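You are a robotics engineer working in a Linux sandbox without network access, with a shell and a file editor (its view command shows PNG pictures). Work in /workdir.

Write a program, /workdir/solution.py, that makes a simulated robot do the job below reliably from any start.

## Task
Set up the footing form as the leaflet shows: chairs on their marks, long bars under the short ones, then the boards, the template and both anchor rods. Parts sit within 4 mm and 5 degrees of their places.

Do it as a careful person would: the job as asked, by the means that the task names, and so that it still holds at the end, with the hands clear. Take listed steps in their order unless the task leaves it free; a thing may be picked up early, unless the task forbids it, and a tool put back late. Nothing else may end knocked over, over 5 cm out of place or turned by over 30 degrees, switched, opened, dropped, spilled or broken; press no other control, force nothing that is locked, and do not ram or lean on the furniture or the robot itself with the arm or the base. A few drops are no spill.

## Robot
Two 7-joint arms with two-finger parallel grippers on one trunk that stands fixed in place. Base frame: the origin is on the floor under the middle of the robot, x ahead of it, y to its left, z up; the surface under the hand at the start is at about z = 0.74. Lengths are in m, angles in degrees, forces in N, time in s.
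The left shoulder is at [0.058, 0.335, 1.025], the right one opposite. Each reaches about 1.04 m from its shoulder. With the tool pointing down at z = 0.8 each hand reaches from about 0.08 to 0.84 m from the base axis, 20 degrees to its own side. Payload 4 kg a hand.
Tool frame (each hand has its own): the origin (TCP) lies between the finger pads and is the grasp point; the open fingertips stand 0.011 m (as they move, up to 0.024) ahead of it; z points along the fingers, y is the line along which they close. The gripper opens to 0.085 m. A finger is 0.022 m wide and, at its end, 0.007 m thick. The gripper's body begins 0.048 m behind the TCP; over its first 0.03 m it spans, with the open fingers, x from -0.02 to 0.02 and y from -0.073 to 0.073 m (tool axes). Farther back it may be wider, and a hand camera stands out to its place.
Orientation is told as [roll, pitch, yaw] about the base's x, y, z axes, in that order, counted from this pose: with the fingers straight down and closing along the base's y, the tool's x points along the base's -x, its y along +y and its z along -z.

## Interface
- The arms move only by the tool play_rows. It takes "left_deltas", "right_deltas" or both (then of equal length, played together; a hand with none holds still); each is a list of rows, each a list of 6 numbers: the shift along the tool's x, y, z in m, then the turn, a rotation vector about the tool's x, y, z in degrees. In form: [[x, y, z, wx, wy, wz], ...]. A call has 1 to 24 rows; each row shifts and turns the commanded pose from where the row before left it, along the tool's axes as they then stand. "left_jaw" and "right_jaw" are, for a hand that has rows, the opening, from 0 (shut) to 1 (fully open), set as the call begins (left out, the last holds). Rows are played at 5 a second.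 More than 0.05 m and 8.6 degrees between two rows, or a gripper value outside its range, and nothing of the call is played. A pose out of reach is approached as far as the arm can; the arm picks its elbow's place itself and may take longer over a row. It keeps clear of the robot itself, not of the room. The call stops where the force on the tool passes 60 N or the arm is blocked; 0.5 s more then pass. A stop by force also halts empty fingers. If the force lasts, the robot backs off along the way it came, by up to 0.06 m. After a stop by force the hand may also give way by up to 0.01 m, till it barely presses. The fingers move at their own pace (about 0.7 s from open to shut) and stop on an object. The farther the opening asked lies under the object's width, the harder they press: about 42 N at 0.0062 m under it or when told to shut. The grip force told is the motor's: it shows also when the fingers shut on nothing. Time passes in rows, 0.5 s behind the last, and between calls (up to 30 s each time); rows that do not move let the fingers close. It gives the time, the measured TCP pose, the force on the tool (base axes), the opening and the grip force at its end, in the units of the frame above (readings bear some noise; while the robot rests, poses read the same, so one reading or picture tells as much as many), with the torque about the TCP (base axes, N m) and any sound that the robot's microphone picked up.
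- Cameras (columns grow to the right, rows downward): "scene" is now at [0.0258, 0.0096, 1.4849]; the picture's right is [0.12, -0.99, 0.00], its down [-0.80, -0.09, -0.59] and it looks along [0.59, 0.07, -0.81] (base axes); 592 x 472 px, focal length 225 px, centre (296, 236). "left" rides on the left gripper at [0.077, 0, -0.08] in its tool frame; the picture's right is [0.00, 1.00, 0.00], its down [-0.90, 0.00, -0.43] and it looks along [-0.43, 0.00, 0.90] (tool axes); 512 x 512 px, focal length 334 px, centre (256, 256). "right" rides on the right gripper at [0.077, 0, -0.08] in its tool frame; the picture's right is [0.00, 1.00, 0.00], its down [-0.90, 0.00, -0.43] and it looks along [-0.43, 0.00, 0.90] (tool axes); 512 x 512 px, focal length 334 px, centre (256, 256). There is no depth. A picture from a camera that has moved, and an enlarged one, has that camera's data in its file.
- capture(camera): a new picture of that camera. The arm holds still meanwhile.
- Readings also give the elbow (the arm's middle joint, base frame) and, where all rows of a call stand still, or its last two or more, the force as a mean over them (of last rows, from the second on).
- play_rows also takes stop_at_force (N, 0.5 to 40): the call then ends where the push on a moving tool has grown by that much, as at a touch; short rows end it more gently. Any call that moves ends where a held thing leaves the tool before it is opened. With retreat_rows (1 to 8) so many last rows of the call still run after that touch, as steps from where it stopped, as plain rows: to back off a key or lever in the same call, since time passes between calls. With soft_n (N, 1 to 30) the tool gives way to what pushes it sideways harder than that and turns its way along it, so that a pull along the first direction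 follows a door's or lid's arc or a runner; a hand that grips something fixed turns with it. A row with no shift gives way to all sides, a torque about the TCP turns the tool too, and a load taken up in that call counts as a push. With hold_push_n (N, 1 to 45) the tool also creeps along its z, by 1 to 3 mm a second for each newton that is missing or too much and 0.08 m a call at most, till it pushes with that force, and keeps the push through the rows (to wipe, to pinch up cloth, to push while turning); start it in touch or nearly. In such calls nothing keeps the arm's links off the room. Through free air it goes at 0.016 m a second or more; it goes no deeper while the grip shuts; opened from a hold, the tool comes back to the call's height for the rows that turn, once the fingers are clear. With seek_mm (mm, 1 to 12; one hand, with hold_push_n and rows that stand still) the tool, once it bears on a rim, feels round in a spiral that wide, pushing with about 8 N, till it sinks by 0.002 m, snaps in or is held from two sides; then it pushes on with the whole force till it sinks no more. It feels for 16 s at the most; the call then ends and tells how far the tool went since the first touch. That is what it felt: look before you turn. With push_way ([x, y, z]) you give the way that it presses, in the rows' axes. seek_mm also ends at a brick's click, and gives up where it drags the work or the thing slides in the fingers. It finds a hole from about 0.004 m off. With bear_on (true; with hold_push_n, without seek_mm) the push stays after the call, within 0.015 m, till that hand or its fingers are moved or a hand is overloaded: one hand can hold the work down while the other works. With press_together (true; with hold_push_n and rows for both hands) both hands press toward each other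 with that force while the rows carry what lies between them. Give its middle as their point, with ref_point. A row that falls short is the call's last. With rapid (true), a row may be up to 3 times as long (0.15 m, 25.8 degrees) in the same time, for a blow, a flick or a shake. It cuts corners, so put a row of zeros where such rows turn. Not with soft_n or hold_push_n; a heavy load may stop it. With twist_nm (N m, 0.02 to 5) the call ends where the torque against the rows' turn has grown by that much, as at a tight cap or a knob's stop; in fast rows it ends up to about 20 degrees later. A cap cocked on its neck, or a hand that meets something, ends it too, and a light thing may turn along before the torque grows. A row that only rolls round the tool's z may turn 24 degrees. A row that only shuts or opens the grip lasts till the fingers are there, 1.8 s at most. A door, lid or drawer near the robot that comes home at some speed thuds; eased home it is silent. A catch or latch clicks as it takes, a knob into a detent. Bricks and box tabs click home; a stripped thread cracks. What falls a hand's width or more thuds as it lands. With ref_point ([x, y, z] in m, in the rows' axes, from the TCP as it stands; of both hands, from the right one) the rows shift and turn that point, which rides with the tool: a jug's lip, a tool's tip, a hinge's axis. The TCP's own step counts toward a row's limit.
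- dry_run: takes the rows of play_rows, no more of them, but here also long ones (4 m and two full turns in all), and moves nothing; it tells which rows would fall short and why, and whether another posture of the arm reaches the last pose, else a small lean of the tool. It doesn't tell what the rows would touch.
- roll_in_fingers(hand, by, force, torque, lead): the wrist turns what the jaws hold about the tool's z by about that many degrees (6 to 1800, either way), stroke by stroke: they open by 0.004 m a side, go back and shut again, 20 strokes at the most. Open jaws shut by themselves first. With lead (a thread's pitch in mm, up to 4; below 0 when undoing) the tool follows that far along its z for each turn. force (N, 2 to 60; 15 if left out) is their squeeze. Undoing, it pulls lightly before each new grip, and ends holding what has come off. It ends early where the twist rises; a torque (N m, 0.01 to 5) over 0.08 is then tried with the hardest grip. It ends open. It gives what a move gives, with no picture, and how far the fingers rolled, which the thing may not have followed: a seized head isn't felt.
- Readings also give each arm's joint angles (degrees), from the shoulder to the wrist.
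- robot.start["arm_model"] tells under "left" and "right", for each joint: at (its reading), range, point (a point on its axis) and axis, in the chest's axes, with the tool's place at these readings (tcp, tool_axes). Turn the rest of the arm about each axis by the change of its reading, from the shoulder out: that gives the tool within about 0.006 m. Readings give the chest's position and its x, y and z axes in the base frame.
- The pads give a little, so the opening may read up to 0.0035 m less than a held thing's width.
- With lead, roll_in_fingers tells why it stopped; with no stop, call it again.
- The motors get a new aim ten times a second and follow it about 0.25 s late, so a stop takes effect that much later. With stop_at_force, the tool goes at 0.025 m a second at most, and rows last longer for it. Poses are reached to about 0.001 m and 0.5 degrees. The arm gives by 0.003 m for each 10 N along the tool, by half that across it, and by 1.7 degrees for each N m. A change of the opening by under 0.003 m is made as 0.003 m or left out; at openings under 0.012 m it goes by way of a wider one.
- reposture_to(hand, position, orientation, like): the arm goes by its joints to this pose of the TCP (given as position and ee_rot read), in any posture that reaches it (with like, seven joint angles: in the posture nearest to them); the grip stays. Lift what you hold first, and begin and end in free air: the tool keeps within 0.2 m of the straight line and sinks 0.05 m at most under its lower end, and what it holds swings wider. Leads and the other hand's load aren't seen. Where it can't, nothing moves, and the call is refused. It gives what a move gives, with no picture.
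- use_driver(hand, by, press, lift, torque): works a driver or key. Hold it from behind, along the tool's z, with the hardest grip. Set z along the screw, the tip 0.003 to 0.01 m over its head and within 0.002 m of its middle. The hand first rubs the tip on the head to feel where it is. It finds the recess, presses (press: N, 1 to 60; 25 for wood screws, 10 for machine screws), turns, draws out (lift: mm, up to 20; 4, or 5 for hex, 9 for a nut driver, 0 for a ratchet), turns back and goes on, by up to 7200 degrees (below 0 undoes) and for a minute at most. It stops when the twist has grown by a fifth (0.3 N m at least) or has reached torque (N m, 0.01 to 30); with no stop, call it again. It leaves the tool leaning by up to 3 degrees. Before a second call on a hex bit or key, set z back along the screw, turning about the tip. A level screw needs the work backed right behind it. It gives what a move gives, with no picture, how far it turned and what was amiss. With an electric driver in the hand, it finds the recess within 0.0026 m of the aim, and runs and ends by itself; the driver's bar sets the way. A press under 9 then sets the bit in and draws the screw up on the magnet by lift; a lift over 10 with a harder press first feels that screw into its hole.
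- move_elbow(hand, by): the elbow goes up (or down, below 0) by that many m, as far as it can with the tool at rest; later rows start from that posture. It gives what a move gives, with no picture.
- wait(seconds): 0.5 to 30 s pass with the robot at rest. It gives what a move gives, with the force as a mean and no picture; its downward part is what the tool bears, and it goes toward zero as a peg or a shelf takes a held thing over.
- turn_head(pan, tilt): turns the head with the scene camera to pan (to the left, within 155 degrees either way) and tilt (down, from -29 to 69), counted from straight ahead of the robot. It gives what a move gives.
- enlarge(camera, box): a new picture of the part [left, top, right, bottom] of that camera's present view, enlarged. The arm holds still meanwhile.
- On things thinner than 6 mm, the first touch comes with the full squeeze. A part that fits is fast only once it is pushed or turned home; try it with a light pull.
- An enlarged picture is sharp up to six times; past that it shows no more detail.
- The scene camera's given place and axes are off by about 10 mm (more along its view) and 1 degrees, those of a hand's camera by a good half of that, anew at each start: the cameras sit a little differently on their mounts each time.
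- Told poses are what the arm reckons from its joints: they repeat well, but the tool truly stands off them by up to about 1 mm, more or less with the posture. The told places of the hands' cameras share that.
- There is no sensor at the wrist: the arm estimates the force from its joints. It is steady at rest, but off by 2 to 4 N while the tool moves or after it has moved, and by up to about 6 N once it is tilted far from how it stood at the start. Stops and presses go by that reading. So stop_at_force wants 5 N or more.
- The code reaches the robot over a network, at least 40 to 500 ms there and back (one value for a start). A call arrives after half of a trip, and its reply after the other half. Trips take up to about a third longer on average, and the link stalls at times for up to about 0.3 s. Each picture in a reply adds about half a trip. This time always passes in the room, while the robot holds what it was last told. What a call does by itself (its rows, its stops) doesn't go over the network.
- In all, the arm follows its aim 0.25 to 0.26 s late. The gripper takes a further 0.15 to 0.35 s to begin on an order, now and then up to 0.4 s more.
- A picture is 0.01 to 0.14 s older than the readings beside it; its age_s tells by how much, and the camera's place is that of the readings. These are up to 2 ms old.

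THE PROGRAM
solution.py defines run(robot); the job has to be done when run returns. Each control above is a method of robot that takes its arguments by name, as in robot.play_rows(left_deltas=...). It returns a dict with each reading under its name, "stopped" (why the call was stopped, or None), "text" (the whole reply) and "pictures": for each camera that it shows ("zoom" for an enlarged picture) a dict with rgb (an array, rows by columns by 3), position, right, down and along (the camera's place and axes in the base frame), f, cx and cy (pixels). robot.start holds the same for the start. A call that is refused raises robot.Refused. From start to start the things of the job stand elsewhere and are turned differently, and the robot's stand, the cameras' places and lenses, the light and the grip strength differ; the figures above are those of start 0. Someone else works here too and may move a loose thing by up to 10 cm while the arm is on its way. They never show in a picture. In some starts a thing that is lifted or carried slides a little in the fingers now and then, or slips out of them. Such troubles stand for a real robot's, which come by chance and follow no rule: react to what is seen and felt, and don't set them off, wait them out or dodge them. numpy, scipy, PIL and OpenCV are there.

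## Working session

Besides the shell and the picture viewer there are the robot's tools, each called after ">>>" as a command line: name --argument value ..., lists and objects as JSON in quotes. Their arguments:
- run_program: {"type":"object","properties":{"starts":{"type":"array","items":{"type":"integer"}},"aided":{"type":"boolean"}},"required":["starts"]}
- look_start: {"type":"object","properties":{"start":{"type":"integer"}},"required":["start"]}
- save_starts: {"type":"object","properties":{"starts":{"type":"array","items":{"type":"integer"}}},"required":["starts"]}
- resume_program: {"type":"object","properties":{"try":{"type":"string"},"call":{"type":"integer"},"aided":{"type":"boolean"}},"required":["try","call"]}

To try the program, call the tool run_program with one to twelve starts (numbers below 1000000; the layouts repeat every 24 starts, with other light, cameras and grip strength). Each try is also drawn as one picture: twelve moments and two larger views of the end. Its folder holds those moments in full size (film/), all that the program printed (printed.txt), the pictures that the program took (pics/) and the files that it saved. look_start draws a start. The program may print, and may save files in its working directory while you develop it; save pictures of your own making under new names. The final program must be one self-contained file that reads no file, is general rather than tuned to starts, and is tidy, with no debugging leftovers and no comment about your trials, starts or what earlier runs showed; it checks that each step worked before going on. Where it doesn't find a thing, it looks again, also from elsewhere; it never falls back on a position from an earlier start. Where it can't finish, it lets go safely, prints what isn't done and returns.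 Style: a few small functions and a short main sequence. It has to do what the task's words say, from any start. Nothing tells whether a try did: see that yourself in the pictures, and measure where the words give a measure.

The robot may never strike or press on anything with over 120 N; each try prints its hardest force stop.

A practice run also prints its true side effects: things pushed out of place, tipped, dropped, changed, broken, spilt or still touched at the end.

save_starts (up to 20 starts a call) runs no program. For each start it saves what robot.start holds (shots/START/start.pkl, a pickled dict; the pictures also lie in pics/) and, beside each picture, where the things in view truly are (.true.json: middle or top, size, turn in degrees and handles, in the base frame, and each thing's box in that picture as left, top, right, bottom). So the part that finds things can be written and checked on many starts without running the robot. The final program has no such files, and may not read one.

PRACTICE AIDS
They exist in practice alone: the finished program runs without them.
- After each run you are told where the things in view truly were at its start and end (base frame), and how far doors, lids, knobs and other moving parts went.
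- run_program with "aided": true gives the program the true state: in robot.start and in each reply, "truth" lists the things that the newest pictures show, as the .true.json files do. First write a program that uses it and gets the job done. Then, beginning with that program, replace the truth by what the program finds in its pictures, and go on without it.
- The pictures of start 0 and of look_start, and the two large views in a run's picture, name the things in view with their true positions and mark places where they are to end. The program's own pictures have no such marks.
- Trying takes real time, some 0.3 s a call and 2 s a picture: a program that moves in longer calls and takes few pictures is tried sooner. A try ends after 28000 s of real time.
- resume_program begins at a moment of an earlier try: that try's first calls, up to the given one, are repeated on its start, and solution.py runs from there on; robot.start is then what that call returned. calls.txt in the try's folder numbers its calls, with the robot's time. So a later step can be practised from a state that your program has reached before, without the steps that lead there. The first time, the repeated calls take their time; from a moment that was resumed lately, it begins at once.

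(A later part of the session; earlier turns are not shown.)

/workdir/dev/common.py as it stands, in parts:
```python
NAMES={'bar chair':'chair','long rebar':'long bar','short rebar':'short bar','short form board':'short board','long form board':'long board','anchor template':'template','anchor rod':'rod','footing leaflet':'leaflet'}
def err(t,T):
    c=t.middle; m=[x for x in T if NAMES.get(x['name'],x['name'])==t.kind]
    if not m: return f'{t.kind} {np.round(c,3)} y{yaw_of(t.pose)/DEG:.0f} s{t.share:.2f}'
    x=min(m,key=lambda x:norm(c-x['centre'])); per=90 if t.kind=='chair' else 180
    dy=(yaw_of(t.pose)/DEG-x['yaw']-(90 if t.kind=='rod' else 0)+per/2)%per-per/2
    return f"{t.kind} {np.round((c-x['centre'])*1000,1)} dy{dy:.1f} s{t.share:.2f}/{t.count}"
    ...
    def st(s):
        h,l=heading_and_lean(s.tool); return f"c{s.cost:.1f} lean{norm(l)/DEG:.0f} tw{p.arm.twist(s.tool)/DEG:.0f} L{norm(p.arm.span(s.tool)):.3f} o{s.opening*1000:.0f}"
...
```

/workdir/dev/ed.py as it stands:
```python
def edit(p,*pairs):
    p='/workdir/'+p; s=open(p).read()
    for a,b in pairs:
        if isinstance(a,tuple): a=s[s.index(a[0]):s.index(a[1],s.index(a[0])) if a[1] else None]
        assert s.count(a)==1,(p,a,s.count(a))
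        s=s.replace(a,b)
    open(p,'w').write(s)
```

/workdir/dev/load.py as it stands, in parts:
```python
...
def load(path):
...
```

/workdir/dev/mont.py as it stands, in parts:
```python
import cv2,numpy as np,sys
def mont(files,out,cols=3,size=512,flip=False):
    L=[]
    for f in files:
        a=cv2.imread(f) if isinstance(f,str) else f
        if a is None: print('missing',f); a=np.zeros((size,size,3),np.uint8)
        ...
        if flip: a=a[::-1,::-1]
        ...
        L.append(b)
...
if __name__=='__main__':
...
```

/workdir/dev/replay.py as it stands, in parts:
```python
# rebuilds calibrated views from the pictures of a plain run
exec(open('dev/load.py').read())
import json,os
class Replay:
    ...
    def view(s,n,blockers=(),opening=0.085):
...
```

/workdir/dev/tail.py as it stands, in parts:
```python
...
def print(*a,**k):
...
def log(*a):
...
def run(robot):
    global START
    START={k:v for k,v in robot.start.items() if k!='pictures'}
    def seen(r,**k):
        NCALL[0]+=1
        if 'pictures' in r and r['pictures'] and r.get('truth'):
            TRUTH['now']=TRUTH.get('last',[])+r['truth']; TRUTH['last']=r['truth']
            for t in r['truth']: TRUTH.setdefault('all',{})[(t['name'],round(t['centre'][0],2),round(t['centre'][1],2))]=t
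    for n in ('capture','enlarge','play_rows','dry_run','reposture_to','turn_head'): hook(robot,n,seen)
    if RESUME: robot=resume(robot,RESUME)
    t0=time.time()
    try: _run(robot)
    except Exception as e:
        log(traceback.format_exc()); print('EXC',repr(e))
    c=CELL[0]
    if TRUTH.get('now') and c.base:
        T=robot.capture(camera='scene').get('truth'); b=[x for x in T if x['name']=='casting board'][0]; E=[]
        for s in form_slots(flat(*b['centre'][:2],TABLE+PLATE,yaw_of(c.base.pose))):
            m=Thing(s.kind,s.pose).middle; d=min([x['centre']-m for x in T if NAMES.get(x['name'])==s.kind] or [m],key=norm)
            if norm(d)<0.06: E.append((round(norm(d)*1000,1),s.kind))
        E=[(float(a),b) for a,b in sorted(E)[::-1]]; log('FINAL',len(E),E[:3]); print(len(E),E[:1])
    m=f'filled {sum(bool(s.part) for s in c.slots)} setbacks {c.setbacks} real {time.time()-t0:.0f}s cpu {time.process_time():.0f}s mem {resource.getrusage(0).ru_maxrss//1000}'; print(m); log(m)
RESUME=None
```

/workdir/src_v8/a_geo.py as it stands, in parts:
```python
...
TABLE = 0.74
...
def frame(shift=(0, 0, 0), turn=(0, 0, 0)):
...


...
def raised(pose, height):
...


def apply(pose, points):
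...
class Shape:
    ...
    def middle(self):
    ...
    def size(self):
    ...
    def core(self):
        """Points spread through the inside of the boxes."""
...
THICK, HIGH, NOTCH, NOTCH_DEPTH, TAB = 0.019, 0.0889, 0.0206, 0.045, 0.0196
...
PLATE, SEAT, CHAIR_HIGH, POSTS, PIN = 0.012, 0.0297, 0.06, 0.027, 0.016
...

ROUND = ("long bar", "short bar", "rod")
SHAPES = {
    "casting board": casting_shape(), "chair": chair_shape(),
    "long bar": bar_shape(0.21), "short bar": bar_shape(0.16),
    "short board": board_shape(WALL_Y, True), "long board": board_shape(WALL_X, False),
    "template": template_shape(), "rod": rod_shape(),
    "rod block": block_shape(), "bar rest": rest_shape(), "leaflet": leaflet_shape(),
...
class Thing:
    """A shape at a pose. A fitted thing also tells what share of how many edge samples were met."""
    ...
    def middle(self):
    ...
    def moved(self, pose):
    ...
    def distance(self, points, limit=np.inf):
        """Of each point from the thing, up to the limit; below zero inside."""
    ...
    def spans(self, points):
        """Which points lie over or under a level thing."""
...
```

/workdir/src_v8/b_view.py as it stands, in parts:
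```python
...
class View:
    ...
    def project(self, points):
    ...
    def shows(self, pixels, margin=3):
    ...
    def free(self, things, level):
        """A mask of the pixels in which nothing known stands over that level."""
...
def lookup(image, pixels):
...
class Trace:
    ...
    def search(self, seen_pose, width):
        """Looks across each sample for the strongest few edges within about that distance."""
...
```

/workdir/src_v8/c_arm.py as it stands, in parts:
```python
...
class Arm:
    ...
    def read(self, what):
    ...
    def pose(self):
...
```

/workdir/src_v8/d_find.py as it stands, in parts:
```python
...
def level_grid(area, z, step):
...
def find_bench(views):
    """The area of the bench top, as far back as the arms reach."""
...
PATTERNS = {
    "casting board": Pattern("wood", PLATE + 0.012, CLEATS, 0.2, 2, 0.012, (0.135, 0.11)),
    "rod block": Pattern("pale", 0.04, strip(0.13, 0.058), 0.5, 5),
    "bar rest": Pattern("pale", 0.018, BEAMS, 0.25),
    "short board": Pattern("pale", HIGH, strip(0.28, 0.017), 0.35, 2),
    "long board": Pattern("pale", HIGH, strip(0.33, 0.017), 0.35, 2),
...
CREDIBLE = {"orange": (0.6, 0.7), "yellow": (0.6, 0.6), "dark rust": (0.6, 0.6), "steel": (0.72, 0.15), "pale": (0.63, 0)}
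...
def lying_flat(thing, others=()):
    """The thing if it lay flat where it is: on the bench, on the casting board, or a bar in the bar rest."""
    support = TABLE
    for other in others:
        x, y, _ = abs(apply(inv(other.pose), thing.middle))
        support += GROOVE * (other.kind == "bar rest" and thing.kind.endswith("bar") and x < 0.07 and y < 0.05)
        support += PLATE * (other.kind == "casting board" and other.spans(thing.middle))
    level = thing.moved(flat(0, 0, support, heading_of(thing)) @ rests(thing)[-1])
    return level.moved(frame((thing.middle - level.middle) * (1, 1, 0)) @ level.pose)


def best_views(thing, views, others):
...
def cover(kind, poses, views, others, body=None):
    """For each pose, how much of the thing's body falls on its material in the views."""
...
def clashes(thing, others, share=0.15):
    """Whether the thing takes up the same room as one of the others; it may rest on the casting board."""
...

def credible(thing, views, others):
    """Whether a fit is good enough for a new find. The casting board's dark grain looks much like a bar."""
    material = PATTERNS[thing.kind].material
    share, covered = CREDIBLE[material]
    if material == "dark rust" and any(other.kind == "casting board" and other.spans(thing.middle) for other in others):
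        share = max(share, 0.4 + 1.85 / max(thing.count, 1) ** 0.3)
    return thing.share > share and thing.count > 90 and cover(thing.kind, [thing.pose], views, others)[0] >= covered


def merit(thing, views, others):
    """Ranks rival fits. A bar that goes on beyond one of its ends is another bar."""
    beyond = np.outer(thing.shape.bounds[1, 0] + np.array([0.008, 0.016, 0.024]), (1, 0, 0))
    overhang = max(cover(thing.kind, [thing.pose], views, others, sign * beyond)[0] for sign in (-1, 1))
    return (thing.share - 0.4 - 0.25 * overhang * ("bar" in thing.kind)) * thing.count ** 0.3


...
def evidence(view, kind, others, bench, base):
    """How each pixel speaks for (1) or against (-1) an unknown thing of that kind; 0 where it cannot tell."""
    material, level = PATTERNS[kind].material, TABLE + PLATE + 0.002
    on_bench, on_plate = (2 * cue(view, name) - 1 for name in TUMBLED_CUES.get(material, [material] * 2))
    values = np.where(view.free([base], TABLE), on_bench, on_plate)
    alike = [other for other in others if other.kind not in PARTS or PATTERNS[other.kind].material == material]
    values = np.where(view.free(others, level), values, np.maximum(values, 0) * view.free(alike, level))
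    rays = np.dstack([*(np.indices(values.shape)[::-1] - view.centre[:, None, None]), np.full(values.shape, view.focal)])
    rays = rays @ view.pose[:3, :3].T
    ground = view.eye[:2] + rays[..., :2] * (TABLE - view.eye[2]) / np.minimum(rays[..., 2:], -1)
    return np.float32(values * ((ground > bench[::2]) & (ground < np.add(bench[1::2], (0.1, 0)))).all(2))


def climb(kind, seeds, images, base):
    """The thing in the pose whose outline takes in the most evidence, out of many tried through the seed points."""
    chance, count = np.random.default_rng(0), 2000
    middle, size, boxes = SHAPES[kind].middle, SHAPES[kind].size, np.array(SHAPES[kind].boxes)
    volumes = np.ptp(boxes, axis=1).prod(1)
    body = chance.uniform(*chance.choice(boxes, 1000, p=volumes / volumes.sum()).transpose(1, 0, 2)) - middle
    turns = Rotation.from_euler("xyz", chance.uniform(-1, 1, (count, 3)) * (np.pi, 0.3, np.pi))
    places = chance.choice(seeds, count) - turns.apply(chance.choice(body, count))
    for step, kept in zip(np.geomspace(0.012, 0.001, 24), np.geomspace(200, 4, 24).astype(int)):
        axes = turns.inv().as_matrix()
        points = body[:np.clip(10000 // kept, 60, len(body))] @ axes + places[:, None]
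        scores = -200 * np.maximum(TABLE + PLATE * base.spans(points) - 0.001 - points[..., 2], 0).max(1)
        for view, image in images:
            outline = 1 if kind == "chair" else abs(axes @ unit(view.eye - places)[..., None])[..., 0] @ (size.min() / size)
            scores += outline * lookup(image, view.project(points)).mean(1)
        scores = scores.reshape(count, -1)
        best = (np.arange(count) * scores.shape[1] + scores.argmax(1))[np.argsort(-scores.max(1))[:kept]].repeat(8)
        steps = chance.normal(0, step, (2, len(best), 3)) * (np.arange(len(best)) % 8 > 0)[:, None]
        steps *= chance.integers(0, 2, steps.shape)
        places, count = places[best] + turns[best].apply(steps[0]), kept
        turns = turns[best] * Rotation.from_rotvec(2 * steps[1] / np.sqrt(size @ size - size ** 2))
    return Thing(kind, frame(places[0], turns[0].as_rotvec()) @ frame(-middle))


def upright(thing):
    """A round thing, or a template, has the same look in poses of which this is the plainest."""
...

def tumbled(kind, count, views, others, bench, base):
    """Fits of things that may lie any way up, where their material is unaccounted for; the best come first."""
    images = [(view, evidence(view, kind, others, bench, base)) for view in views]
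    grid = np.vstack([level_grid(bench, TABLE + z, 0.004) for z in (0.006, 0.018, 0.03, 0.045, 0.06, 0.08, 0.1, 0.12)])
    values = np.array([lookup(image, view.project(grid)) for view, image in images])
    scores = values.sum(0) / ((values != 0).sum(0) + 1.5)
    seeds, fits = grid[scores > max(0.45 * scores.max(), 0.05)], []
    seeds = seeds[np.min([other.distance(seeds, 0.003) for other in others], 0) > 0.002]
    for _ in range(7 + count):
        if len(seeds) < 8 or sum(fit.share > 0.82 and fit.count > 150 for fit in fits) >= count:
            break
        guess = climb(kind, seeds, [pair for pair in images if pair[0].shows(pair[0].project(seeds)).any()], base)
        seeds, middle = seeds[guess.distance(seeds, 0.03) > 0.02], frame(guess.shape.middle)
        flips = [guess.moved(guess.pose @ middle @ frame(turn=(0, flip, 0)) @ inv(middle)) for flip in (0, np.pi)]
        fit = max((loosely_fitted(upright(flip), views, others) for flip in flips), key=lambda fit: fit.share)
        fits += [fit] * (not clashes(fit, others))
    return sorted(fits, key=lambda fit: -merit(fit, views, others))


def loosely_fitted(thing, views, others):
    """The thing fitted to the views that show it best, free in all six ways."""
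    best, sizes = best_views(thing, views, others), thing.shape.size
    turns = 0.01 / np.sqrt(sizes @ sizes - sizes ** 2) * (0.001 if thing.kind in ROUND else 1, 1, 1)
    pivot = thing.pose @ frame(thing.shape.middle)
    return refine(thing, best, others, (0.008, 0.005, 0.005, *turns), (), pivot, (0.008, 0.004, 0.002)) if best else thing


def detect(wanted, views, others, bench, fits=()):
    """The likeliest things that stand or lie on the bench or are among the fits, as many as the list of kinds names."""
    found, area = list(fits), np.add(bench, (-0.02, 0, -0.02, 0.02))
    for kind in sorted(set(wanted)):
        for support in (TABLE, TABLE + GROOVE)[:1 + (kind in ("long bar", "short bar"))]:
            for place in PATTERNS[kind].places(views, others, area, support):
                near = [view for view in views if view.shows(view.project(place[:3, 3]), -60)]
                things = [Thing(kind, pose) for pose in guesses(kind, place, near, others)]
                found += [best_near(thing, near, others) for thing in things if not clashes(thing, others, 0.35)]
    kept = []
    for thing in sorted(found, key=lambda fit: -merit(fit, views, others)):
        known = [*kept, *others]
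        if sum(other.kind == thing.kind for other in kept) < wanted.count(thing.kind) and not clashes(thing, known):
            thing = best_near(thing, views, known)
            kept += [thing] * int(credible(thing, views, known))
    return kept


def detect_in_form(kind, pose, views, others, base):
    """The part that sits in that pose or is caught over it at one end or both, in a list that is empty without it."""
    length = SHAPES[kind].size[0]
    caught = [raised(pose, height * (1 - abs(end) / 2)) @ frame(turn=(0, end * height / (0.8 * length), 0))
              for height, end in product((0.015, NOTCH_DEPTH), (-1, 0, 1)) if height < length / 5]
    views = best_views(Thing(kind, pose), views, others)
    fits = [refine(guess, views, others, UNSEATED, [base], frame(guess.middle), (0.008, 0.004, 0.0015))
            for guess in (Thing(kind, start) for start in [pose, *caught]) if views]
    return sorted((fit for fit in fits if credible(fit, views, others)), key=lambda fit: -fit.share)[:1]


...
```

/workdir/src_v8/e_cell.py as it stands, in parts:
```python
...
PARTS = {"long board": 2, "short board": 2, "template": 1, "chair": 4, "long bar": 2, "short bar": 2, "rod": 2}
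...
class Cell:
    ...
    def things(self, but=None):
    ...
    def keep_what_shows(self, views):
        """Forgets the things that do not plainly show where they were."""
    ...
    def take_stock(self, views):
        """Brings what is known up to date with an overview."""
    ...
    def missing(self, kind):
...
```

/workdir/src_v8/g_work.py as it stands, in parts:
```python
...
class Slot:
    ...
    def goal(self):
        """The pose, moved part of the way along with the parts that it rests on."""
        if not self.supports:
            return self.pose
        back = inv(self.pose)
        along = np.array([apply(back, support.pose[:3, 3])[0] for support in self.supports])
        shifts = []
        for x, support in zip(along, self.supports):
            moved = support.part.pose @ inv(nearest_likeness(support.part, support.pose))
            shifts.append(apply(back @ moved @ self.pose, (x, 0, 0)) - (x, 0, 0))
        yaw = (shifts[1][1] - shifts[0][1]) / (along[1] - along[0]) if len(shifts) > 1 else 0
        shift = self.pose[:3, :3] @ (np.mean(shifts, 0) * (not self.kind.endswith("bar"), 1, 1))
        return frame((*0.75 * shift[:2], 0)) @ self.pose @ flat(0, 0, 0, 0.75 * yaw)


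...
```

View /tmp/crop.jpg

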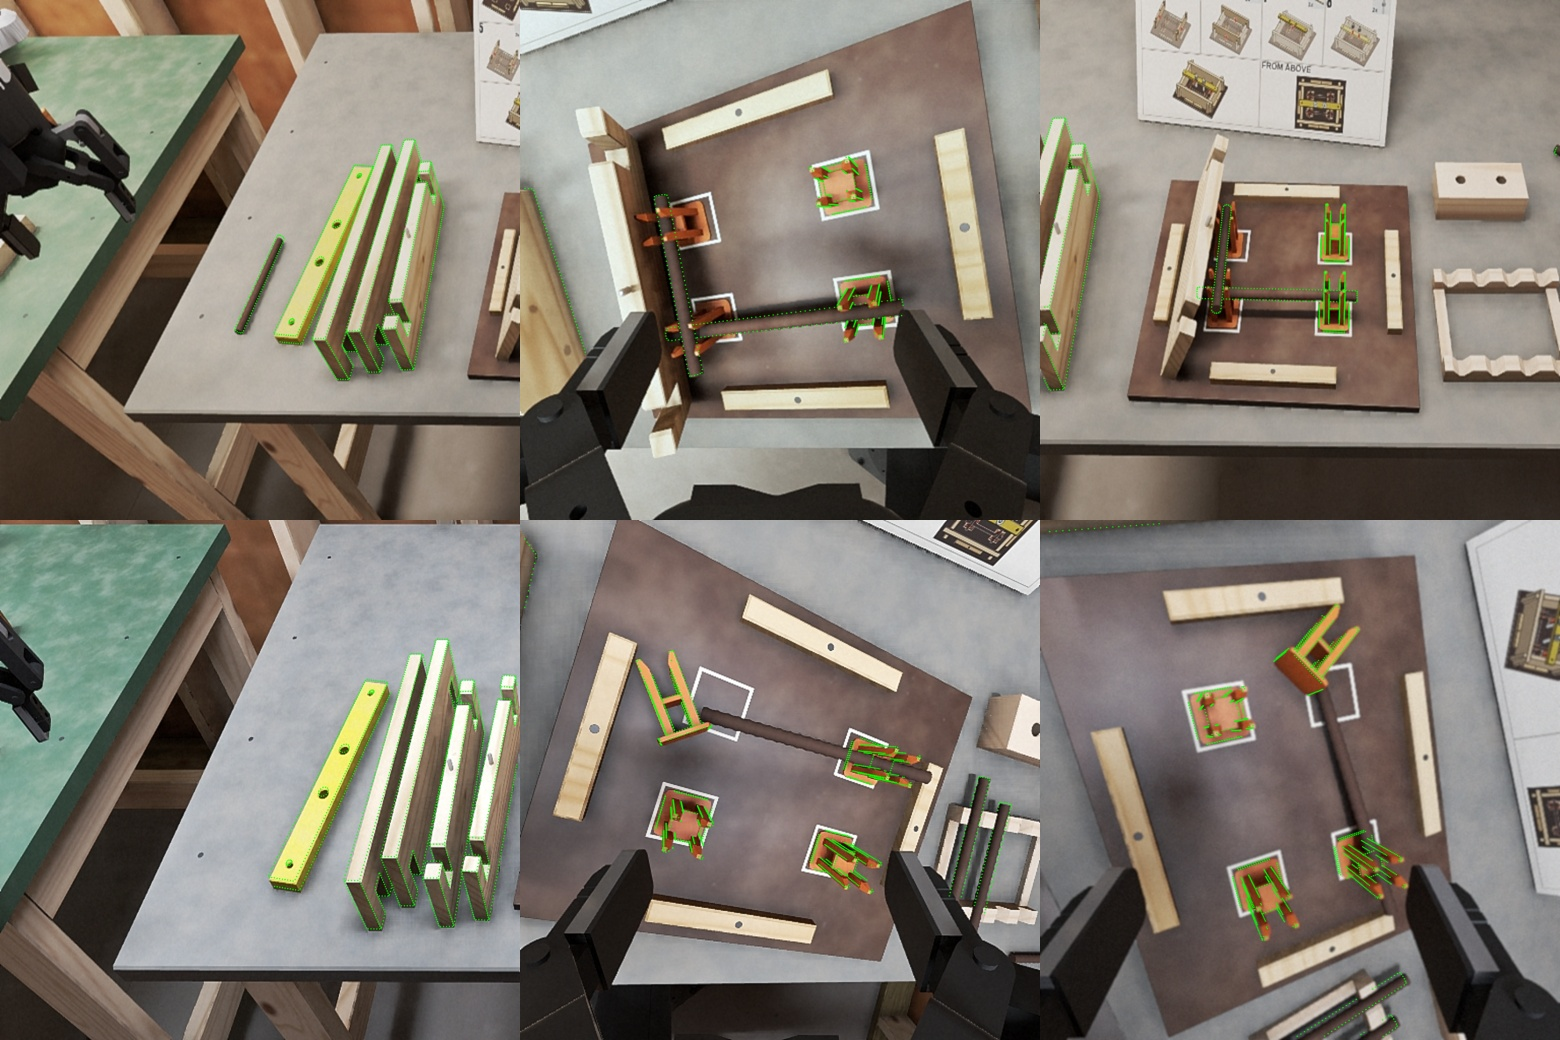

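```bash
cd /workdir; cat dev/load.py; cat > dev/t30.py <<'EOF'
exec(open('dev/load.py').read())
# tumbled candidates of a kind
kind=sys.argv[1].replace('_',' ')
for p in sys.argv[2:]:
    c,vs,T=load(p); c.bench=find_bench(vs[:3]); c.keep_what_shows(vs); t0=time.time()
    print(p,len(vs),'missing',c.missing(kind),[(np.round(t['centre'],3).tolist(),t['yaw'],t.get('tilt')) for t in T if NAMES.get(t['name'])==kind])
    _c=climb
    def climb(*a):
        g=_c(*a); print('   climb',len(a[1]),err(g,T),g.middle.round(3),g.pose[2,:3].round(2)); return g
    for f in tumbled(kind,max(c.missing(kind),1),vs,c.things(),c.bench,c.base): print('  fit',err(f,T),f.pose[2,:3].round(2),credible(f,vs,c.things()))
    climb=_c; print(f'{time.time()-t0:.0f}s')
EOF
(python3 dev/t30.py short_board runs/025_start165/data{5,7}.pkl > /tmp/a.txt &  python3 dev/t30.py long_bar runs/025_start162/data{5,7}.pkl > /tmp/b.txt; wait); cat /tmp/a.txt /tmp/b.txt
```

```text
import pickle,sys,glob,time
sys.path.insert(0,'/workdir/dev')
from mont import mont
for f in sorted(glob.glob('/workdir/src/*.py')): exec(compile(open(f).read(),f,'exec'))
exec(open('/workdir/dev/common.py').read())
def unpack(d):
    bl=[]
    if d['rgb'].ndim<3: d['rgb']=cv2.imdecode(d['rgb'],1)
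    for k,p,b,cy in d['blockers']:
        sh=Shape(); sh.boxes=b; sh.cylinders=[x[:3] for x in cy]; bl.append(Thing(k,p,sh))
    return View(d,d['pose'],bl,d['tint'])
def load(path):
    import os
    if os.path.isdir(path): path+='/data.pkl' if os.path.exists(path+'/data.pkl') else '/data0.pkl'
    V,T,S,B,*more=pickle.load(open(path,'rb'))
    c=Cell(type('R',(),{'start':S})()); c.base=Thing('casting board',B); c.slots=form_slots(B)
    if more:
        c.fixtures,c.parts=[[Thing(k,p) for k,p in L] for L in more[:2]]; c.setbacks=more[2]; c.fixtures[:1]=[c.base]
        for slot in c.slots: slot.part=next((p for p in c.parts if slot.holds(p)),None)
    return c,[unpack(d) for d in V],T
def loadm(path):
    d,part,others,anchors,pivot,T=pickle.load(open(path,'rb'))
    mk=lambda L:[Thing(k,p) for k,p in L]
    return [unpack(x) for x in d],mk(part)[0],mk(others),mk(anchors),pivot,T
def stock(n):
    S,F,P,B=pickle.load(open(f'/workdir/stock/{n}.pkl','rb')); c=Cell(type('R',(),{'start':S})())
    c.fixtures,c.parts=[[Thing(k,p) for k,p in L] for L in (F,P)]; c.base=c.fixtures[0]; c.slots=form_slots(c.base.pose); c.bench=B
    return c
Cell.close_views=lambda c,t:[]
runs/025_start165/data5.pkl 25 missing 1 [([0.635, 0.16, 0.804], -3.0, 24), ([0.63, 0.342, 0.792], 3.0, 0)]
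   climb 3242 short board [ 62.  166.   -4.3] dy-7.0 s0.00/0 [0.692 0.508 0.788] [ 0.  -0.6  0.8]
   climb 1543 short board [ 3.8 89.  32.8] dy-24.5 s0.00/0 [0.634 0.431 0.825] [ 0.32  0.06 -0.95]
   climb 1369 short board [ 25.5 171.  -10.7] dy14.6 s0.00/0 [0.656 0.513 0.781] [ 0.03  0.17 -0.98]
   climb 1351 short board [-89.6 162.6  21.9] dy2.2 s0.00/0 [0.54  0.505 0.814] [ 0.22 -0.48  0.85]
   climb 1335 short board [-206.4  -16.1  169.5] dy54.0 s0.00/0 [0.424 0.326 0.962] [ 0.33 -0.39  0.86]
   climb 1319 short board [-342.6 -350.3   -3.5] dy-76.5 s0.00/0 [ 0.292 -0.19   0.801] [-0.2   0.82 -0.53]
   climb 1319 short board [-342.6 -350.3   -3.5] dy-76.5 s0.00/0 [ 0.292 -0.19   0.801] [-0.2   0.82 -0.53]
   climb 1319 short board [-342.6 -350.3   -3.5] dy-76.5 s0.00/0 [ 0.292 -0.19   0.801] [-0.2   0.82 -0.53]
  fit short board [ 26.8 174.2  10.8] dy-7.2 s0.38/892 [ 0.   0.1 -1. ] False
  fit short board [-344.5 -346.7   -3.8] dy-50.4 s0.16/297 [0.21 0.85 0.49] False
  fit short board [-344.5 -346.7   -3.8] dy-50.4 s0.16/297 [0.21 0.85 0.49] False
  fit short board [-344.5 -346.7   -3.8] dy-50.4 s0.16/297 [0.21 0.85 0.49] False
  fit short board [-212.1  -23.5  168.8] dy-40.2 s0.19/732 [-0.39 -0.42 -0.82] False
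  fit short board [-80.1 164.2  29.5] dy84.0 s0.21/1182 [-0.4  -0.45 -0.8 ] False
19s
runs/025_start165/data7.pkl 25 missing 1 [([0.635, 0.159, 0.803], -3.0, 25), ([0.63, 0.342, 0.792], 3.0, 0)]
   climb 3136 short board [ 40.8 155.2  -7.3] dy-4.5 s0.00/0 [0.671 0.497 0.785] [ 0.06 -0.81  0.58]
   climb 1594 short board [ 62.1 159.4 -13.1] dy-28.2 s0.00/0 [0.692 0.501 0.779] [-0.14  0.88 -0.46]
   climb 1585 short board [  4.8 162.4  -7.5] dy5.3 s0.00/0 [0.635 0.504 0.785] [-0.07 -0.83 -0.55]
   climb 1570 short board [ 73.4 133.6 -13.4] dy-4.0 s0.00/0 [0.703 0.476 0.779] [ 0.16 -0.97  0.16]
   climb 1565 short board [  7.  165.9 -13.7] dy-16.4 s0.00/0 [0.637 0.508 0.778] [ 0.07 -0.82 -0.57]
   climb 1562 short board [101.5 164.2 -21.5] dy-0.7 s0.00/0 [0.731 0.506 0.771] [-0.04 -0.8  -0.59]
   climb 1562 short board [101.5 164.2 -21.5] dy-0.7 s0.00/0 [0.731 0.506 0.771] [-0.04 -0.8  -0.59]
   climb 1562 short board [101.5 164.2 -21.5] dy-0.7 s0.00/0 [0.731 0.506 0.771] [-0.04 -0.8  -0.59]
  fit short board [ 40.6 150.8  -5.8] dy4.7 s0.42/734 [-0.08 -0.85 -0.51] False
  fit short board [ -0.5 162.5 -11.3] dy-6.4 s0.36/794 [-0.   -0.78 -0.62] False
18s
runs/025_start162/data5.pkl 22 missing 1 [([0.591, -0.287, 0.759], 1.0, 3), ([0.686, -0.067, 0.779], 84.0, 13)]
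   climb 600 long bar [  2.3   0.7 -21.3] dy2.3 s0.00/0 [ 0.688 -0.066  0.758] [-0.    0.28  0.96]
   climb 387 long bar [ -6.4 -57.2  -3.7] dy2.6 s0.00/0 [ 0.68  -0.124  0.775] [0.17 0.67 0.72]
   climb 340 long bar [-120.2 -213.    -6.1] dy-13.9 s0.00/0 [ 0.471 -0.5    0.753] [-0.09  0.07 -0.99]
   climb 295 long bar [-99.9 257.8   7.4] dy-19.8 s0.00/0 [0.586 0.191 0.786] [ 0.26 -0.17 -0.95]
   climb 293 long bar [-186.6 -347.4   21.3] dy-54.2 s0.00/0 [ 0.404 -0.634  0.78 ] [ 0.2   0.67 -0.72]
   climb 289 long bar [-196.4 -322.8   39.2] dy89.7 s0.00/0 [ 0.395 -0.61   0.798] [-0.08  0.98  0.18]
   climb 289 long bar [-196.4 -322.8   39.2] dy89.7 s0.00/0 [ 0.395 -0.61   0.798] [-0.08  0.98  0.18]
   climb 289 long bar [-196.4 -322.8   39.2] dy89.7 s0.00/0 [ 0.395 -0.61   0.798] [-0.08  0.98  0.18]
  fit long bar [  3.7   6.  -24.9] dy2.0 s0.73/344 [ 0. -0.  1.] True
  fit long bar [ -3.9 -47.2  -2. ] dy-1.2 s0.31/359 [-0.31 -0.    0.95] False
  fit long bar [-185.4 -349.3   22.8] dy-85.0 s0.20/376 [0.18 0.   0.98] False
  fit long bar [-195.5 -319.4   41.3] dy-87.8 s0.20/402 [0.09 0.01 1.  ] False
  fit long bar [-195.5 -319.4   41.3] dy-87.8 s0.20/402 [0.09 0.01 1.  ] False
  fit long bar [-195.5 -319.4   41.3] dy-87.8 s0.20/402 [0.09 0.01 1.  ] False
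16s
runs/025_start162/data7.pkl 16 missing 1 [([0.591, -0.287, 0.759], 1.0, 3), ([0.686, -0.064, 0.778], 83.0, 16)]
   climb 732 long bar [  3.5  -1.5 -21.2] dy3.0 s0.00/0 [ 0.689 -0.065  0.757] [0.   1.   0.05]
   climb 541 long bar [  2.6   4.1 -20.9] dy3.0 s0.00/0 [ 0.689 -0.06   0.757] [ 0.    1.   -0.01]
   climb 539 long bar [  2.   -3.5 -18.9] dy3.6 s0.00/0 [ 0.688 -0.067  0.759] [-0.   -0.22  0.98]
   climb 533 long bar [-122.8 -216.    -2.3] dy58.1 s0.00/0 [ 0.468 -0.503  0.757] [-0.1   0.31 -0.95]
   climb 455 long bar [-6.5 54.7 -6.8] dy81.3 s0.00/0 [ 0.679 -0.009  0.771] [ 0.15 -0.1  -0.98]
   climb 415 long bar [-2.4 15.1 -9.5] dy6.2 s0.00/0 [ 0.684 -0.049  0.768] [-0.1  -0.92  0.38]
   climb 386 long bar [-164.7 -187.9   69.2] dy-83.1 s0.00/0 [ 0.426 -0.475  0.828] [-0.19 -0.12  0.97]
   climb 303 long bar [-96.2 248.  -10.3] dy88.2 s0.00/0 [0.59  0.184 0.768] [ 0.01 -0.15 -0.99]
  fit long bar [-167.3 -192.4   71.8] dy-82.5 s0.45/186 [-0.21  0.    0.98] False
  fit long bar [ -3.8  54.6 -12.5] dy13.1 s0.43/335 [ 0.22 -0.01  0.98] False
  fit long bar [-0.2 14.3 -9.2] dy0.8 s0.45/377 [ 0.18 -0.    0.98] False
11s
```

```bash
cd /workdir; cat > dev/t31.py <<'EOF'
exec(open('dev/load.py').read())
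ims=[]
for d in sorted(glob.glob('runs/02[35]_start*')):
    for p in sorted(glob.glob(d+'/data[1-4].pkl')):
        V,T,S,B,F,P,n=pickle.load(open(p,'rb'))
        bars=[q for k,q in P if k=='long bar' and q[2,3]>0.78]; walls=[q for k,q in P if 'board' in k and norm(q[:2,3]-B[:2,3])<0.15]
        if len(bars)<2 or len(walls)>1: continue
        c,vs,T=load(p); g=apply(B,level_grid((-.12,.12,-.1,.1),0,0.0008)); st=[]
        for v in vs[1:2]+vs[3:]:
            px=v.project(g); fr=lookup(v.free(c.parts,TABLE+PLATE+.005),px)*v.shows(px)
            im=lookup(v.rgb,px); im[fr<.9]=np.nan; st.append(im)
        im=np.nan_to_num(np.nanmedian(st,0)); ims.append(np.uint8(np.clip(im*1.5,0,255))[...,::-1].copy()); cv2.putText(ims[-1],d[-3:],(5,15),0,.5,(0,255,0)); break
ims=ims[:15]
while len(ims)%5: ims.append(ims[0]*0)
cv2.imwrite('/tmp/crop.jpg',np.vstack([np.hstack(ims[i:i+5]) for i in range(0,len(ims),5)]))
EOF
python3 dev/t31.py 2>&1 | grep -v -i warn | tail -3
```

```text
  im=np.nan_to_num(np.nanmedian(st,0)); ims.append(np.uint8(np.clip(im*1.5,0,255))[...,::-1].copy()); cv2.putText(ims[-1],d[-3:],(5,15),0,.5,(0,255,0)); break
```

View /tmp/crop.jpg

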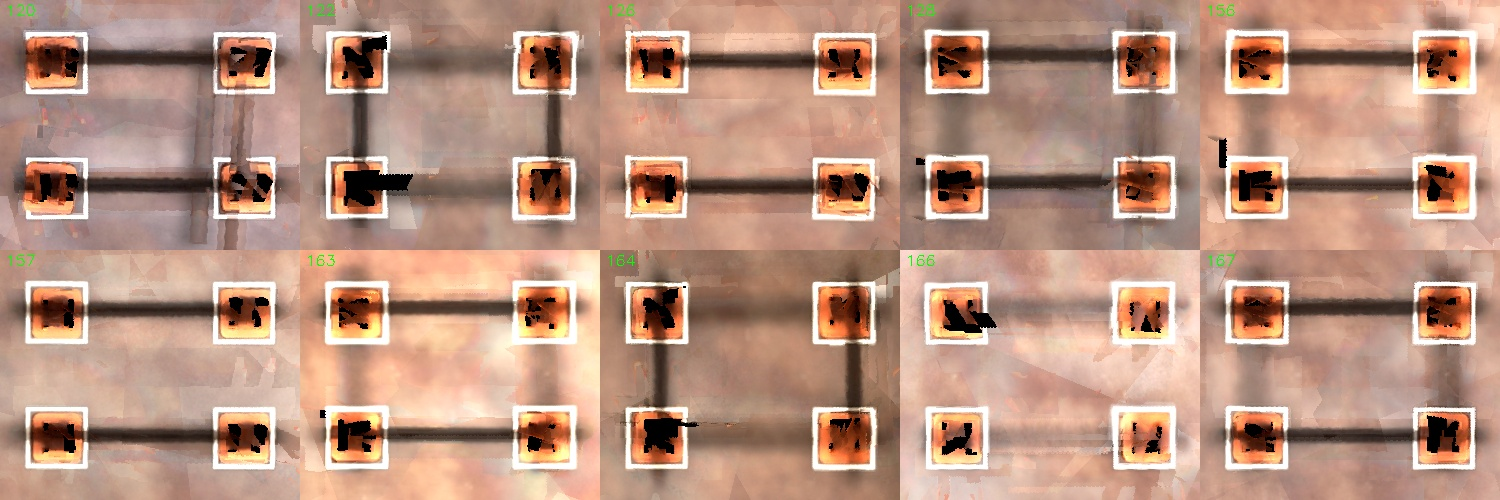

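```bash
cd /workdir; cat > dev/t32.py <<'EOF'
exec(open('dev/load.py').read())
# stock regression: missing and wrong finds against the truth
for p in sys.argv[1:]:
    c,vs,T=load('runs/'+p); old=list(c.parts); t0=time.time(); c.take_stock(vs); bad=[]
    for t in c.parts:
        m=[norm(t.middle-x['centre']) for x in T if NAMES.get(x['name'])==t.kind]
        if m and min(m)>0.009: bad.append(('old ' if any(t is o for o in old) else '')+err(t,T))
    print(p[:3],p[9:].replace('/data','.')[:-4],f'{time.time()-t0:.0f}s',[k for k in PARTS for _ in range(c.missing(k))],*bad,flush=True)
EOF
cat > /tmp/sel.py <<'EOF'
import glob,re,os
out=[]
for d in sorted(glob.glob('/workdir/runs/02[35]_start*')):
    L=[l for l in open(d+'/log.txt') if re.search(r'\] stock ',l)]
    P=sorted(glob.glob(d+'/data*.pkl'),key=lambda p:int(re.findall(r'data(\d+)',p)[0]))
    if len(L)!=len(P): print('mismatch',d,len(L),len(P)); continue
    last=None;n=0
    for l,p in zip(L[1:],P[1:]):
        miss=re.search(r'placed \d+ (\[.*?\])',l).group(1)
        errs=[max(abs(float(x)) for x in m.split()) for m in re.findall(r'NEW [a-z ]+ \[([^\]]*)\] dy',l)]
        if miss!='[]' or any(e>9 for e in errs):
            n=n+1 if miss==last else 0
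            if n<2: out.append(p.split('runs/')[1])
        last=miss
print(len(out)); open('/workdir/dev/hard.txt','w').write('\n'.join(out))
EOF
python3 /tmp/sel.py; cat dev/par.sh; cat dev/hard.txt | sed 's/_start/./; s/\/data/./; s/.pkl//' | tr '\n' ' '
```

```text
50
#!/bin/bash
# par.sh script args... : splits args over two processes
s=$1; shift; a=(); b=(); i=0
for x in "$@"; do if (( i++ % 2 )); then b+=($x); else a+=($x); fi; done
export OMP_NUM_THREADS=1
python3 $s "${a[@]}" > /tmp/pa.txt 2>&1 & python3 $s "${b[@]}" > /tmp/pb.txt 2>&1; wait; cat /tmp/pa.txt /tmp/pb.txt
023.123.2 023.123.3 023.124.6 023.124.7 023.125.2 023.126.5 023.126.6 023.126.7 023.129.2 023.129.3 023.129.6 023.129.7 023.129.8 023.129.9 023.129.10 023.129.11 023.129.12 023.129.13 023.129.14 023.129.17 023.129.18 023.129.19 023.130.9 025.156.2 025.156.3 025.156.4 025.156.5 025.156.6 025.156.7 025.156.8 025.156.11 025.156.12 025.158.1 025.158.6 025.162.5 025.162.6 025.165.3 025.165.5 025.165.6 025.165.7 025.165.10 025.165.11 025.166.3 025.166.4 025.166.5 025.166.11 025.166.14 025.166.15 025.167.2 025.167.3
```

```bash
cd /workdir; grep -v "129/data\(8\|10\|12\|14\|18\|19\)\.\|123/\|130/\|166/data15" dev/hard.txt > /tmp/h.txt; mv /tmp/h.txt dev/hard.txt; wc -l dev/hard.txt; time dev/par.sh dev/t32.py $(cat dev/hard.txt) | sort > /tmp/base32.txt; cat /tmp/base32.txt
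```

```text
40 dev/hard.txt
Still running in the background as job /tmp/bash_jobs.1000/9c97d2acc6c0 (pid 18832).
```

```bash
cat /tmp/pa.txt /tmp/pb.txt | sort | cut -c1-250; cat /workdir/dev/ed.py; nproc
```

```text
023 124.6 36s ['long bar']
023 124.7 51s ['chair', 'long bar']
023 125.2 36s []
023 126.5 113s [] old short board [ 1.6 29.4  5.4] dy-0.7 s0.00/0 short bar [-54.8  47.7 -42.7] dy-89.5 s0.86/140 long bar [  5.4 -26.9 -29.7] dy-0.5 s0.75/306 long bar [  2.1 -13.1  -2. ] dy-0.6 s0.73/382
023 126.6 98s ['chair', 'short bar'] long bar [  4.3  19.9 -29.7] dy-0.6 s0.77/302
023 126.7 104s ['chair', 'chair', 'long bar'] short bar [376.5 592.  -36.6] dy-2.6 s0.62/96
023 129.11 87s ['chair', 'long bar', 'short bar'] old long board [ 343.3 -288.5   24.3] dy-59.6 s0.00/0 old short board [  4.  239.8 -54.8] dy-16.1 s0.00/0 old short bar [-45.8 -69.  -42.7] dy-82.8 s0.00/0
023 129.13 62s ['chair', 'long bar'] old long board [ 342.3 -287.8   28.7] dy-63.6 s0.00/0 old short board [  4.6 239.4 -53.8] dy-16.3 s0.00/0 old short bar [-49.7  69.1 -42.7] dy-84.7 s0.00/0
023 129.17 52s ['chair'] old long board [ 340.9 -287.6   31.5] dy-62.0 s0.00/0 old short board [  3.1 239.4 -54.3] dy-15.9 s0.00/0 old short bar [-48.5  73.  -42.7] dy-84.9 s0.00/0 long bar [-153.5  142.9  -26.1] dy-1.0 s0.60/155
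023 129.2 20s ['long board']
023 129.3 21s ['long board']
023 129.6 170s ['short board', 'chair', 'chair', 'long bar', 'short bar', 'short bar']
023 129.7 122s ['chair', 'chair', 'long bar', 'short bar', 'short bar'] old long board [212.9  81.4 -33.4] dy-70.6 s0.00/0 short board [ 10.7 255.  -55. ] dy-17.5 s0.64/1127
023 129.9 87s ['chair', 'long bar', 'short bar'] old long board [ 346.  -287.1   22.8] dy-63.5 s0.00/0 old short board [  4.8 239.4 -55.6] dy-16.0 s0.00/0
025 156.11 28s ['chair']
025 156.12 26s ['chair']
025 156.2 86s ['short board', 'chair']
025 156.3 113s ['chair'] short board [  0.3  -9.  -14.2] dy-0.3 s0.71/1159 short bar [ 51.2 -69.  -42.6] dy-89.1 s0.83/310
025 156.4 171s ['chair', 'chair', 'short bar'] short board [  0.8  -8.1 -14.4] dy1.1 s0.74/1180
025 156.5 70s ['chair', 'short bar']
025 156.6 75s ['chair', 'short bar']
025 156.7 71s ['chair', 'short bar']
025 156.8 83s ['chair', 'chair']
025 158.1 12s ['chair']
025 158.6 14s ['short bar']
025 162.5 47s [] long bar [  3.2   4.8 -20.7] dy1.8 s0.72/390
025 162.6 36s ['long bar']
025 165.10 112s ['chair', 'chair', 'short bar'] short board [  1.2   8.8 -14.3] dy0.6 s0.76/1169
025 165.11 53s ['chair']
025 165.3 31s ['chair']
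025 165.5 90s ['short board'] short bar [ 53.5  72.1 -42.7] dy89.8 s0.86/164
025 165.6 107s ['short board'] short bar [-46.6 -92.2 -37.7] dy88.4 s0.89/184
025 165.7 108s ['short board', 'chair', 'chair']
025 166.3 90s ['long board', 'long board', 'short board']
025 166.5 59s ['long board', 'long board']
def edit(p,*pairs):
    p='/workdir/'+p; s=open(p).read()
    for a,b in pairs:
        if isinstance(a,tuple): a=s[s.index(a[0]):s.index(a[1],s.index(a[0])) if a[1] else None]
        assert s.count(a)==1,(p,a,s.count(a))
        s=s.replace(a,b)
    open(p,'w').write(s)
2
```

```bash
cd /workdir; cat > /tmp/e.py <<'EOF'
exec(open('dev/ed.py').read())
edit('src/d_find.py',
(('def credible(','def merit('),'''def credible(thing, views, others):
    """Whether a fit is good enough for a new find.

    On the casting board, dark grain looks much like a bar, and so do the shadows that run through the chairs' feet.
    """
    material = PATTERNS[thing.kind].material
    share, covered = CREDIBLE[material]
    if thing.kind in BARS and any(other.kind == "casting board" and other.spans(thing.middle) for other in others):
        share = max(share, 0.4 + 1.85 / max(thing.count, 1) ** 0.3)
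        if any(thing.distance([other.at])[0] < 0.01 for other in others if other.kind == "chair" and not other.fallen):
            return False
    return thing.share > share and thing.count > 90 and cover(thing.kind, [thing.pose], views, others)[0] >= covered


'''),
('''    alike = [other for other in others if other.kind not in PARTS or PATTERNS[other.kind].material == material]
''','''    alike = [other for other in others
             if other.kind not in PARTS or PATTERNS[other.kind].material in (material, "yellow")]
'''),
('def climb(kind, seeds, images, base):','def climb(kind, seeds, images, base, chance):'),
('''    chance, count = np.random.default_rng(0), 2000
''','''    count = 2000
'''),
(('def tumbled(','def loosely_fitted('),'''def lookalikes(thing):
    """Poses that fit much the same pixels: end over end, or for a bar, over its shadow with one end propped up."""
    if thing.kind in BARS:
        return [thing] + [thing.moved(pose) for pose in propped(thing, (0.02, 0.04), (-1, 1))]
    centre = frame(thing.shape.core.mean(0))
    return [thing, thing.moved(thing.pose @ centre @ frame(turn=(0, np.pi, 0)) @ inv(centre))]


def propped(thing, heights, ends):
    """The poses with one end (-1 or 1) or both (0) raised by each of the heights."""
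    return [raised(thing.pose, height * (1 - abs(end) / 2)) @ frame(turn=(0, end * height / (0.8 * thing.shape.size[0]), 0))
            for height, end in product(heights, ends)]


def tumbled(kind, count, views, others, bench, base):
    """Fits of things that may lie any way up, where their material is unaccounted for; the best come first."""
    images = [(view, evidence(view, kind, others, bench, base)) for view in views]
    grid = np.vstack([level_grid(bench, TABLE + z, 0.004) for z in (0.006, 0.018, 0.03, 0.045, 0.06, 0.08, 0.1, 0.12)])
    values = np.array([lookup(image, view.project(grid)) for view, image in images])
    scores = values.sum(0) / ((values != 0).sum(0) + 1.5)
    seeds, fits, chance = grid[scores > max(0.45 * scores.max(), 0.05)], [], np.random.default_rng(0)
    seeds = seeds[np.min([other.distance(seeds, 0.003) for other in others], 0) > 0.002]
    for _ in range(7 + count):
        if len(seeds) < 8 or sum(fit.share > 0.82 and fit.count > 150 for fit in fits) >= count:
            break
        showing = [(view, image) for view, image in images if view.shows(view.project(seeds)).any()]
        guess = upright(climb(kind, seeds, showing, base, chance))
        seeds = seeds[guess.distance(seeds, 0.03) > 0.02]
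        tries = [loosely_fitted(upright(same), views, others) for same in lookalikes(guess)]
        fit = max(tries, key=lambda fit: fit.share + credible(fit, views, others))
        fits += [fit] * (not clashes(fit, others))
    return sorted(fits, key=lambda fit: -merit(fit, views, others))


'''),
(('''    length = SHAPES[kind].size[0]
    caught =''','''    views = best_views(Thing(kind, pose)'''),'''    caught = propped(Thing(kind, pose), [h for h in (0.015, NOTCH_DEPTH) if h < SHAPES[kind].size[0] / 5], (-1, 0, 1))
'''),
('''("bar" in thing.kind)''','(thing.kind in BARS)'),
('''thing.kind.endswith("bar") and x''','thing.kind in BARS and x'),
('''(kind in ("long bar", "short bar"))''','(kind in BARS)'),
)
edit('src/a_geo.py',('''ROUND = ("long bar", "short bar", "rod")
''','''BARS = ("long bar", "short bar")
ROUND = (*BARS, "rod")
'''))
edit('src/g_work.py',('(not self.kind.endswith("bar"), 1, 1)','(self.kind not in BARS, 1, 1)'))
EOF
python3 /tmp/e.py; sleep 200; cat /tmp/base32.txt | tail -7 | cut -c1-250; (python3 dev/t30.py short_board runs/025_start165/data{5,7,10}.pkl > /tmp/a.txt &  python3 dev/t30.py long_bar runs/025_start162/data{5,6,7}.pkl > /tmp/b.txt; wait); cat /tmp/a.txt /tmp/b.txt | grep -v climb
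```

```text
025 166.11 41s [] long board [ 275.4 -443.6   25.4] dy-76.8 s0.71/1009
025 166.14 52s ['long board']
025 166.3 90s ['long board', 'long board', 'short board']
025 166.4 55s ['long board', 'long board']
025 166.5 59s ['long board', 'long board']
025 167.2 35s ['rod']
025 167.3 35s ['rod']
runs/025_start165/data5.pkl 25 missing 1 [([0.635, 0.16, 0.804], -3.0, 24), ([0.63, 0.342, 0.792], 3.0, 0)]
  fit short board [-176.3 -878.9  -35. ] dy-51.7 s0.40/302 [0.03 1.   0.  ] False
  fit short board [-350.9 -421.1  -15.1] dy-34.3 s0.21/147 [ 0.01  0.92 -0.4 ] False
  fit short board [-340.7 -504.7  -27.8] dy52.7 s0.14/200 [-0.01  0.94  0.34] False
  fit short board [-370.3 -357.8   37.5] dy-7.6 s0.15/413 [-0.33  0.93 -0.13] False
  fit short board [-145.3 -869.    24.1] dy-57.2 s0.09/279 [-0.04  0.99  0.16] False
  fit short board [-295.8 -368.1   69.4] dy-85.9 s0.13/540 [0.24 0.49 0.84] False
  fit short board [-316.8  -58.1   31.5] dy59.7 s0.14/801 [0.22 0.44 0.87] False
18s
runs/025_start165/data7.pkl 25 missing 1 [([0.635, 0.159, 0.803], -3.0, 25), ([0.63, 0.342, 0.792], 3.0, 0)]
  fit short board [  5.1 -13.   26.3] dy-83.8 s0.65/804 [ 0.24  0.22 -0.95] True
  fit short board [-303.5 -510.3   23.7] dy10.7 s0.14/307 [-0.2   0.22 -0.95] False
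21s
runs/025_start165/data10.pkl 28 missing 1 [([0.634, 0.152, 0.8], -4.0, 35), ([0.63, 0.342, 0.792], 3.0, 0)]
  fit short board [ 0.6 -0.1 -1.5] dy0.6 s0.90/1327 [-0.   -0.57  0.82] True
  fit short board [ 46.9   1.6 -10.6] dy10.8 s0.42/1154 [ 0.02  0.15 -0.99] False
6s
runs/025_start162/data5.pkl 22 missing 1 [([0.591, -0.287, 0.759], 1.0, 3), ([0.686, -0.067, 0.779], 84.0, 13)]
  fit long bar [-0.4 -1.2 -1.5] dy0.3 s0.85/441 [-0.18 -0.01  0.98] True
3s
runs/025_start162/data6.pkl 19 missing 1 [([0.591, -0.287, 0.759], 1.0, 3), ([0.681, -0.065, 0.778], 88.0, 11)]
  fit long bar [ 1.3  0.1 -0.9] dy-0.0 s0.72/423 [0.21 0.01 0.98] True
  fit long bar [ -0.5  -9.8 -11.3] dy0.1 s0.70/334 [-0.2   0.    0.98] False
  fit long bar [ 1.3  0.1 -0.8] dy-0.2 s0.71/423 [ 0.21 -0.01  0.98] True
  fit long bar [  1.6 -38.3 -23.1] dy0.7 s0.61/290 [ 0.02 -0.01  1.  ] False
  fit long bar [  2.7  32.8 -18.5] dy1.5 s0.51/343 [0.05 0.   1.  ] False
16s
runs/025_start162/data7.pkl 16 missing 1 [([0.591, -0.287, 0.759], 1.0, 3), ([0.686, -0.064, 0.778], 83.0, 16)]
  fit long bar [ 1.4 -1.1 -4.9] dy0.8 s0.80/409 [-0.18 -0.    0.98] True
  fit long bar [ 0.4 -0.9 -2.7] dy0.8 s0.79/407 [-0.19 -0.    0.98] True
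  fit long bar [-173.4 -177.4   81.9] dy-79.2 s0.54/170 [ 0.3  -0.02  0.95] False
  fit long bar [  2.4  52.8 -14.9] dy9.1 s0.50/329 [-0.24 -0.    0.97] False
  fit long bar [-7.4 88.2 -1.3] dy15.8 s0.47/378 [ 0.32 -0.    0.95] False
  fit long bar [ 6.1 52.7 -9.7] dy1.2 s0.53/388 [0.17 0.02 0.98] False
  fit long bar [-188.8 -353.9   30. ] dy85.3 s0.39/154 [0.14 0.   0.99] False
13s
```

```bash
cd /workdir; cat > dev/t33.py <<'EOF'
exec(open('dev/load.py').read())
# evidence crops round a point
kind=sys.argv[1].replace('_',' '); c,vs,T=load(sys.argv[2]); P=np.array([float(x) for x in sys.argv[3:6]]); c.bench=find_bench(vs[:3]); c.keep_what_shows(vs); ims=[]
for v in sorted(vs,key=lambda v:norm((v.project(P)-v.centre)/v.centre))[:10]:
    e=evidence(v,kind,c.things(),c.bench,c.base); px=v.project(P); h=int(.17*v.focal/norm(v.eye-P))
    a=cv2.getRectSubPix(v.rgb[...,::-1].copy(),(2*h,2*h),tuple(map(float,px))); b=cv2.getRectSubPix(np.uint8(e*127+128),(2*h,2*h),tuple(map(float,px)))
    ims.append(np.vstack([cv2.resize(a,(260,260)),cv2.cvtColor(cv2.resize(b,(260,260)),cv2.COLOR_GRAY2BGR)]))
cv2.imwrite('/tmp/crop.jpg',np.vstack([np.hstack(ims[i:i+5]) for i in range(0,10,5)]))
EOF
python3 dev/t33.py short_board runs/025_start165/data5.pkl 0.635 0.16 0.804
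```

```text
(no output)
```

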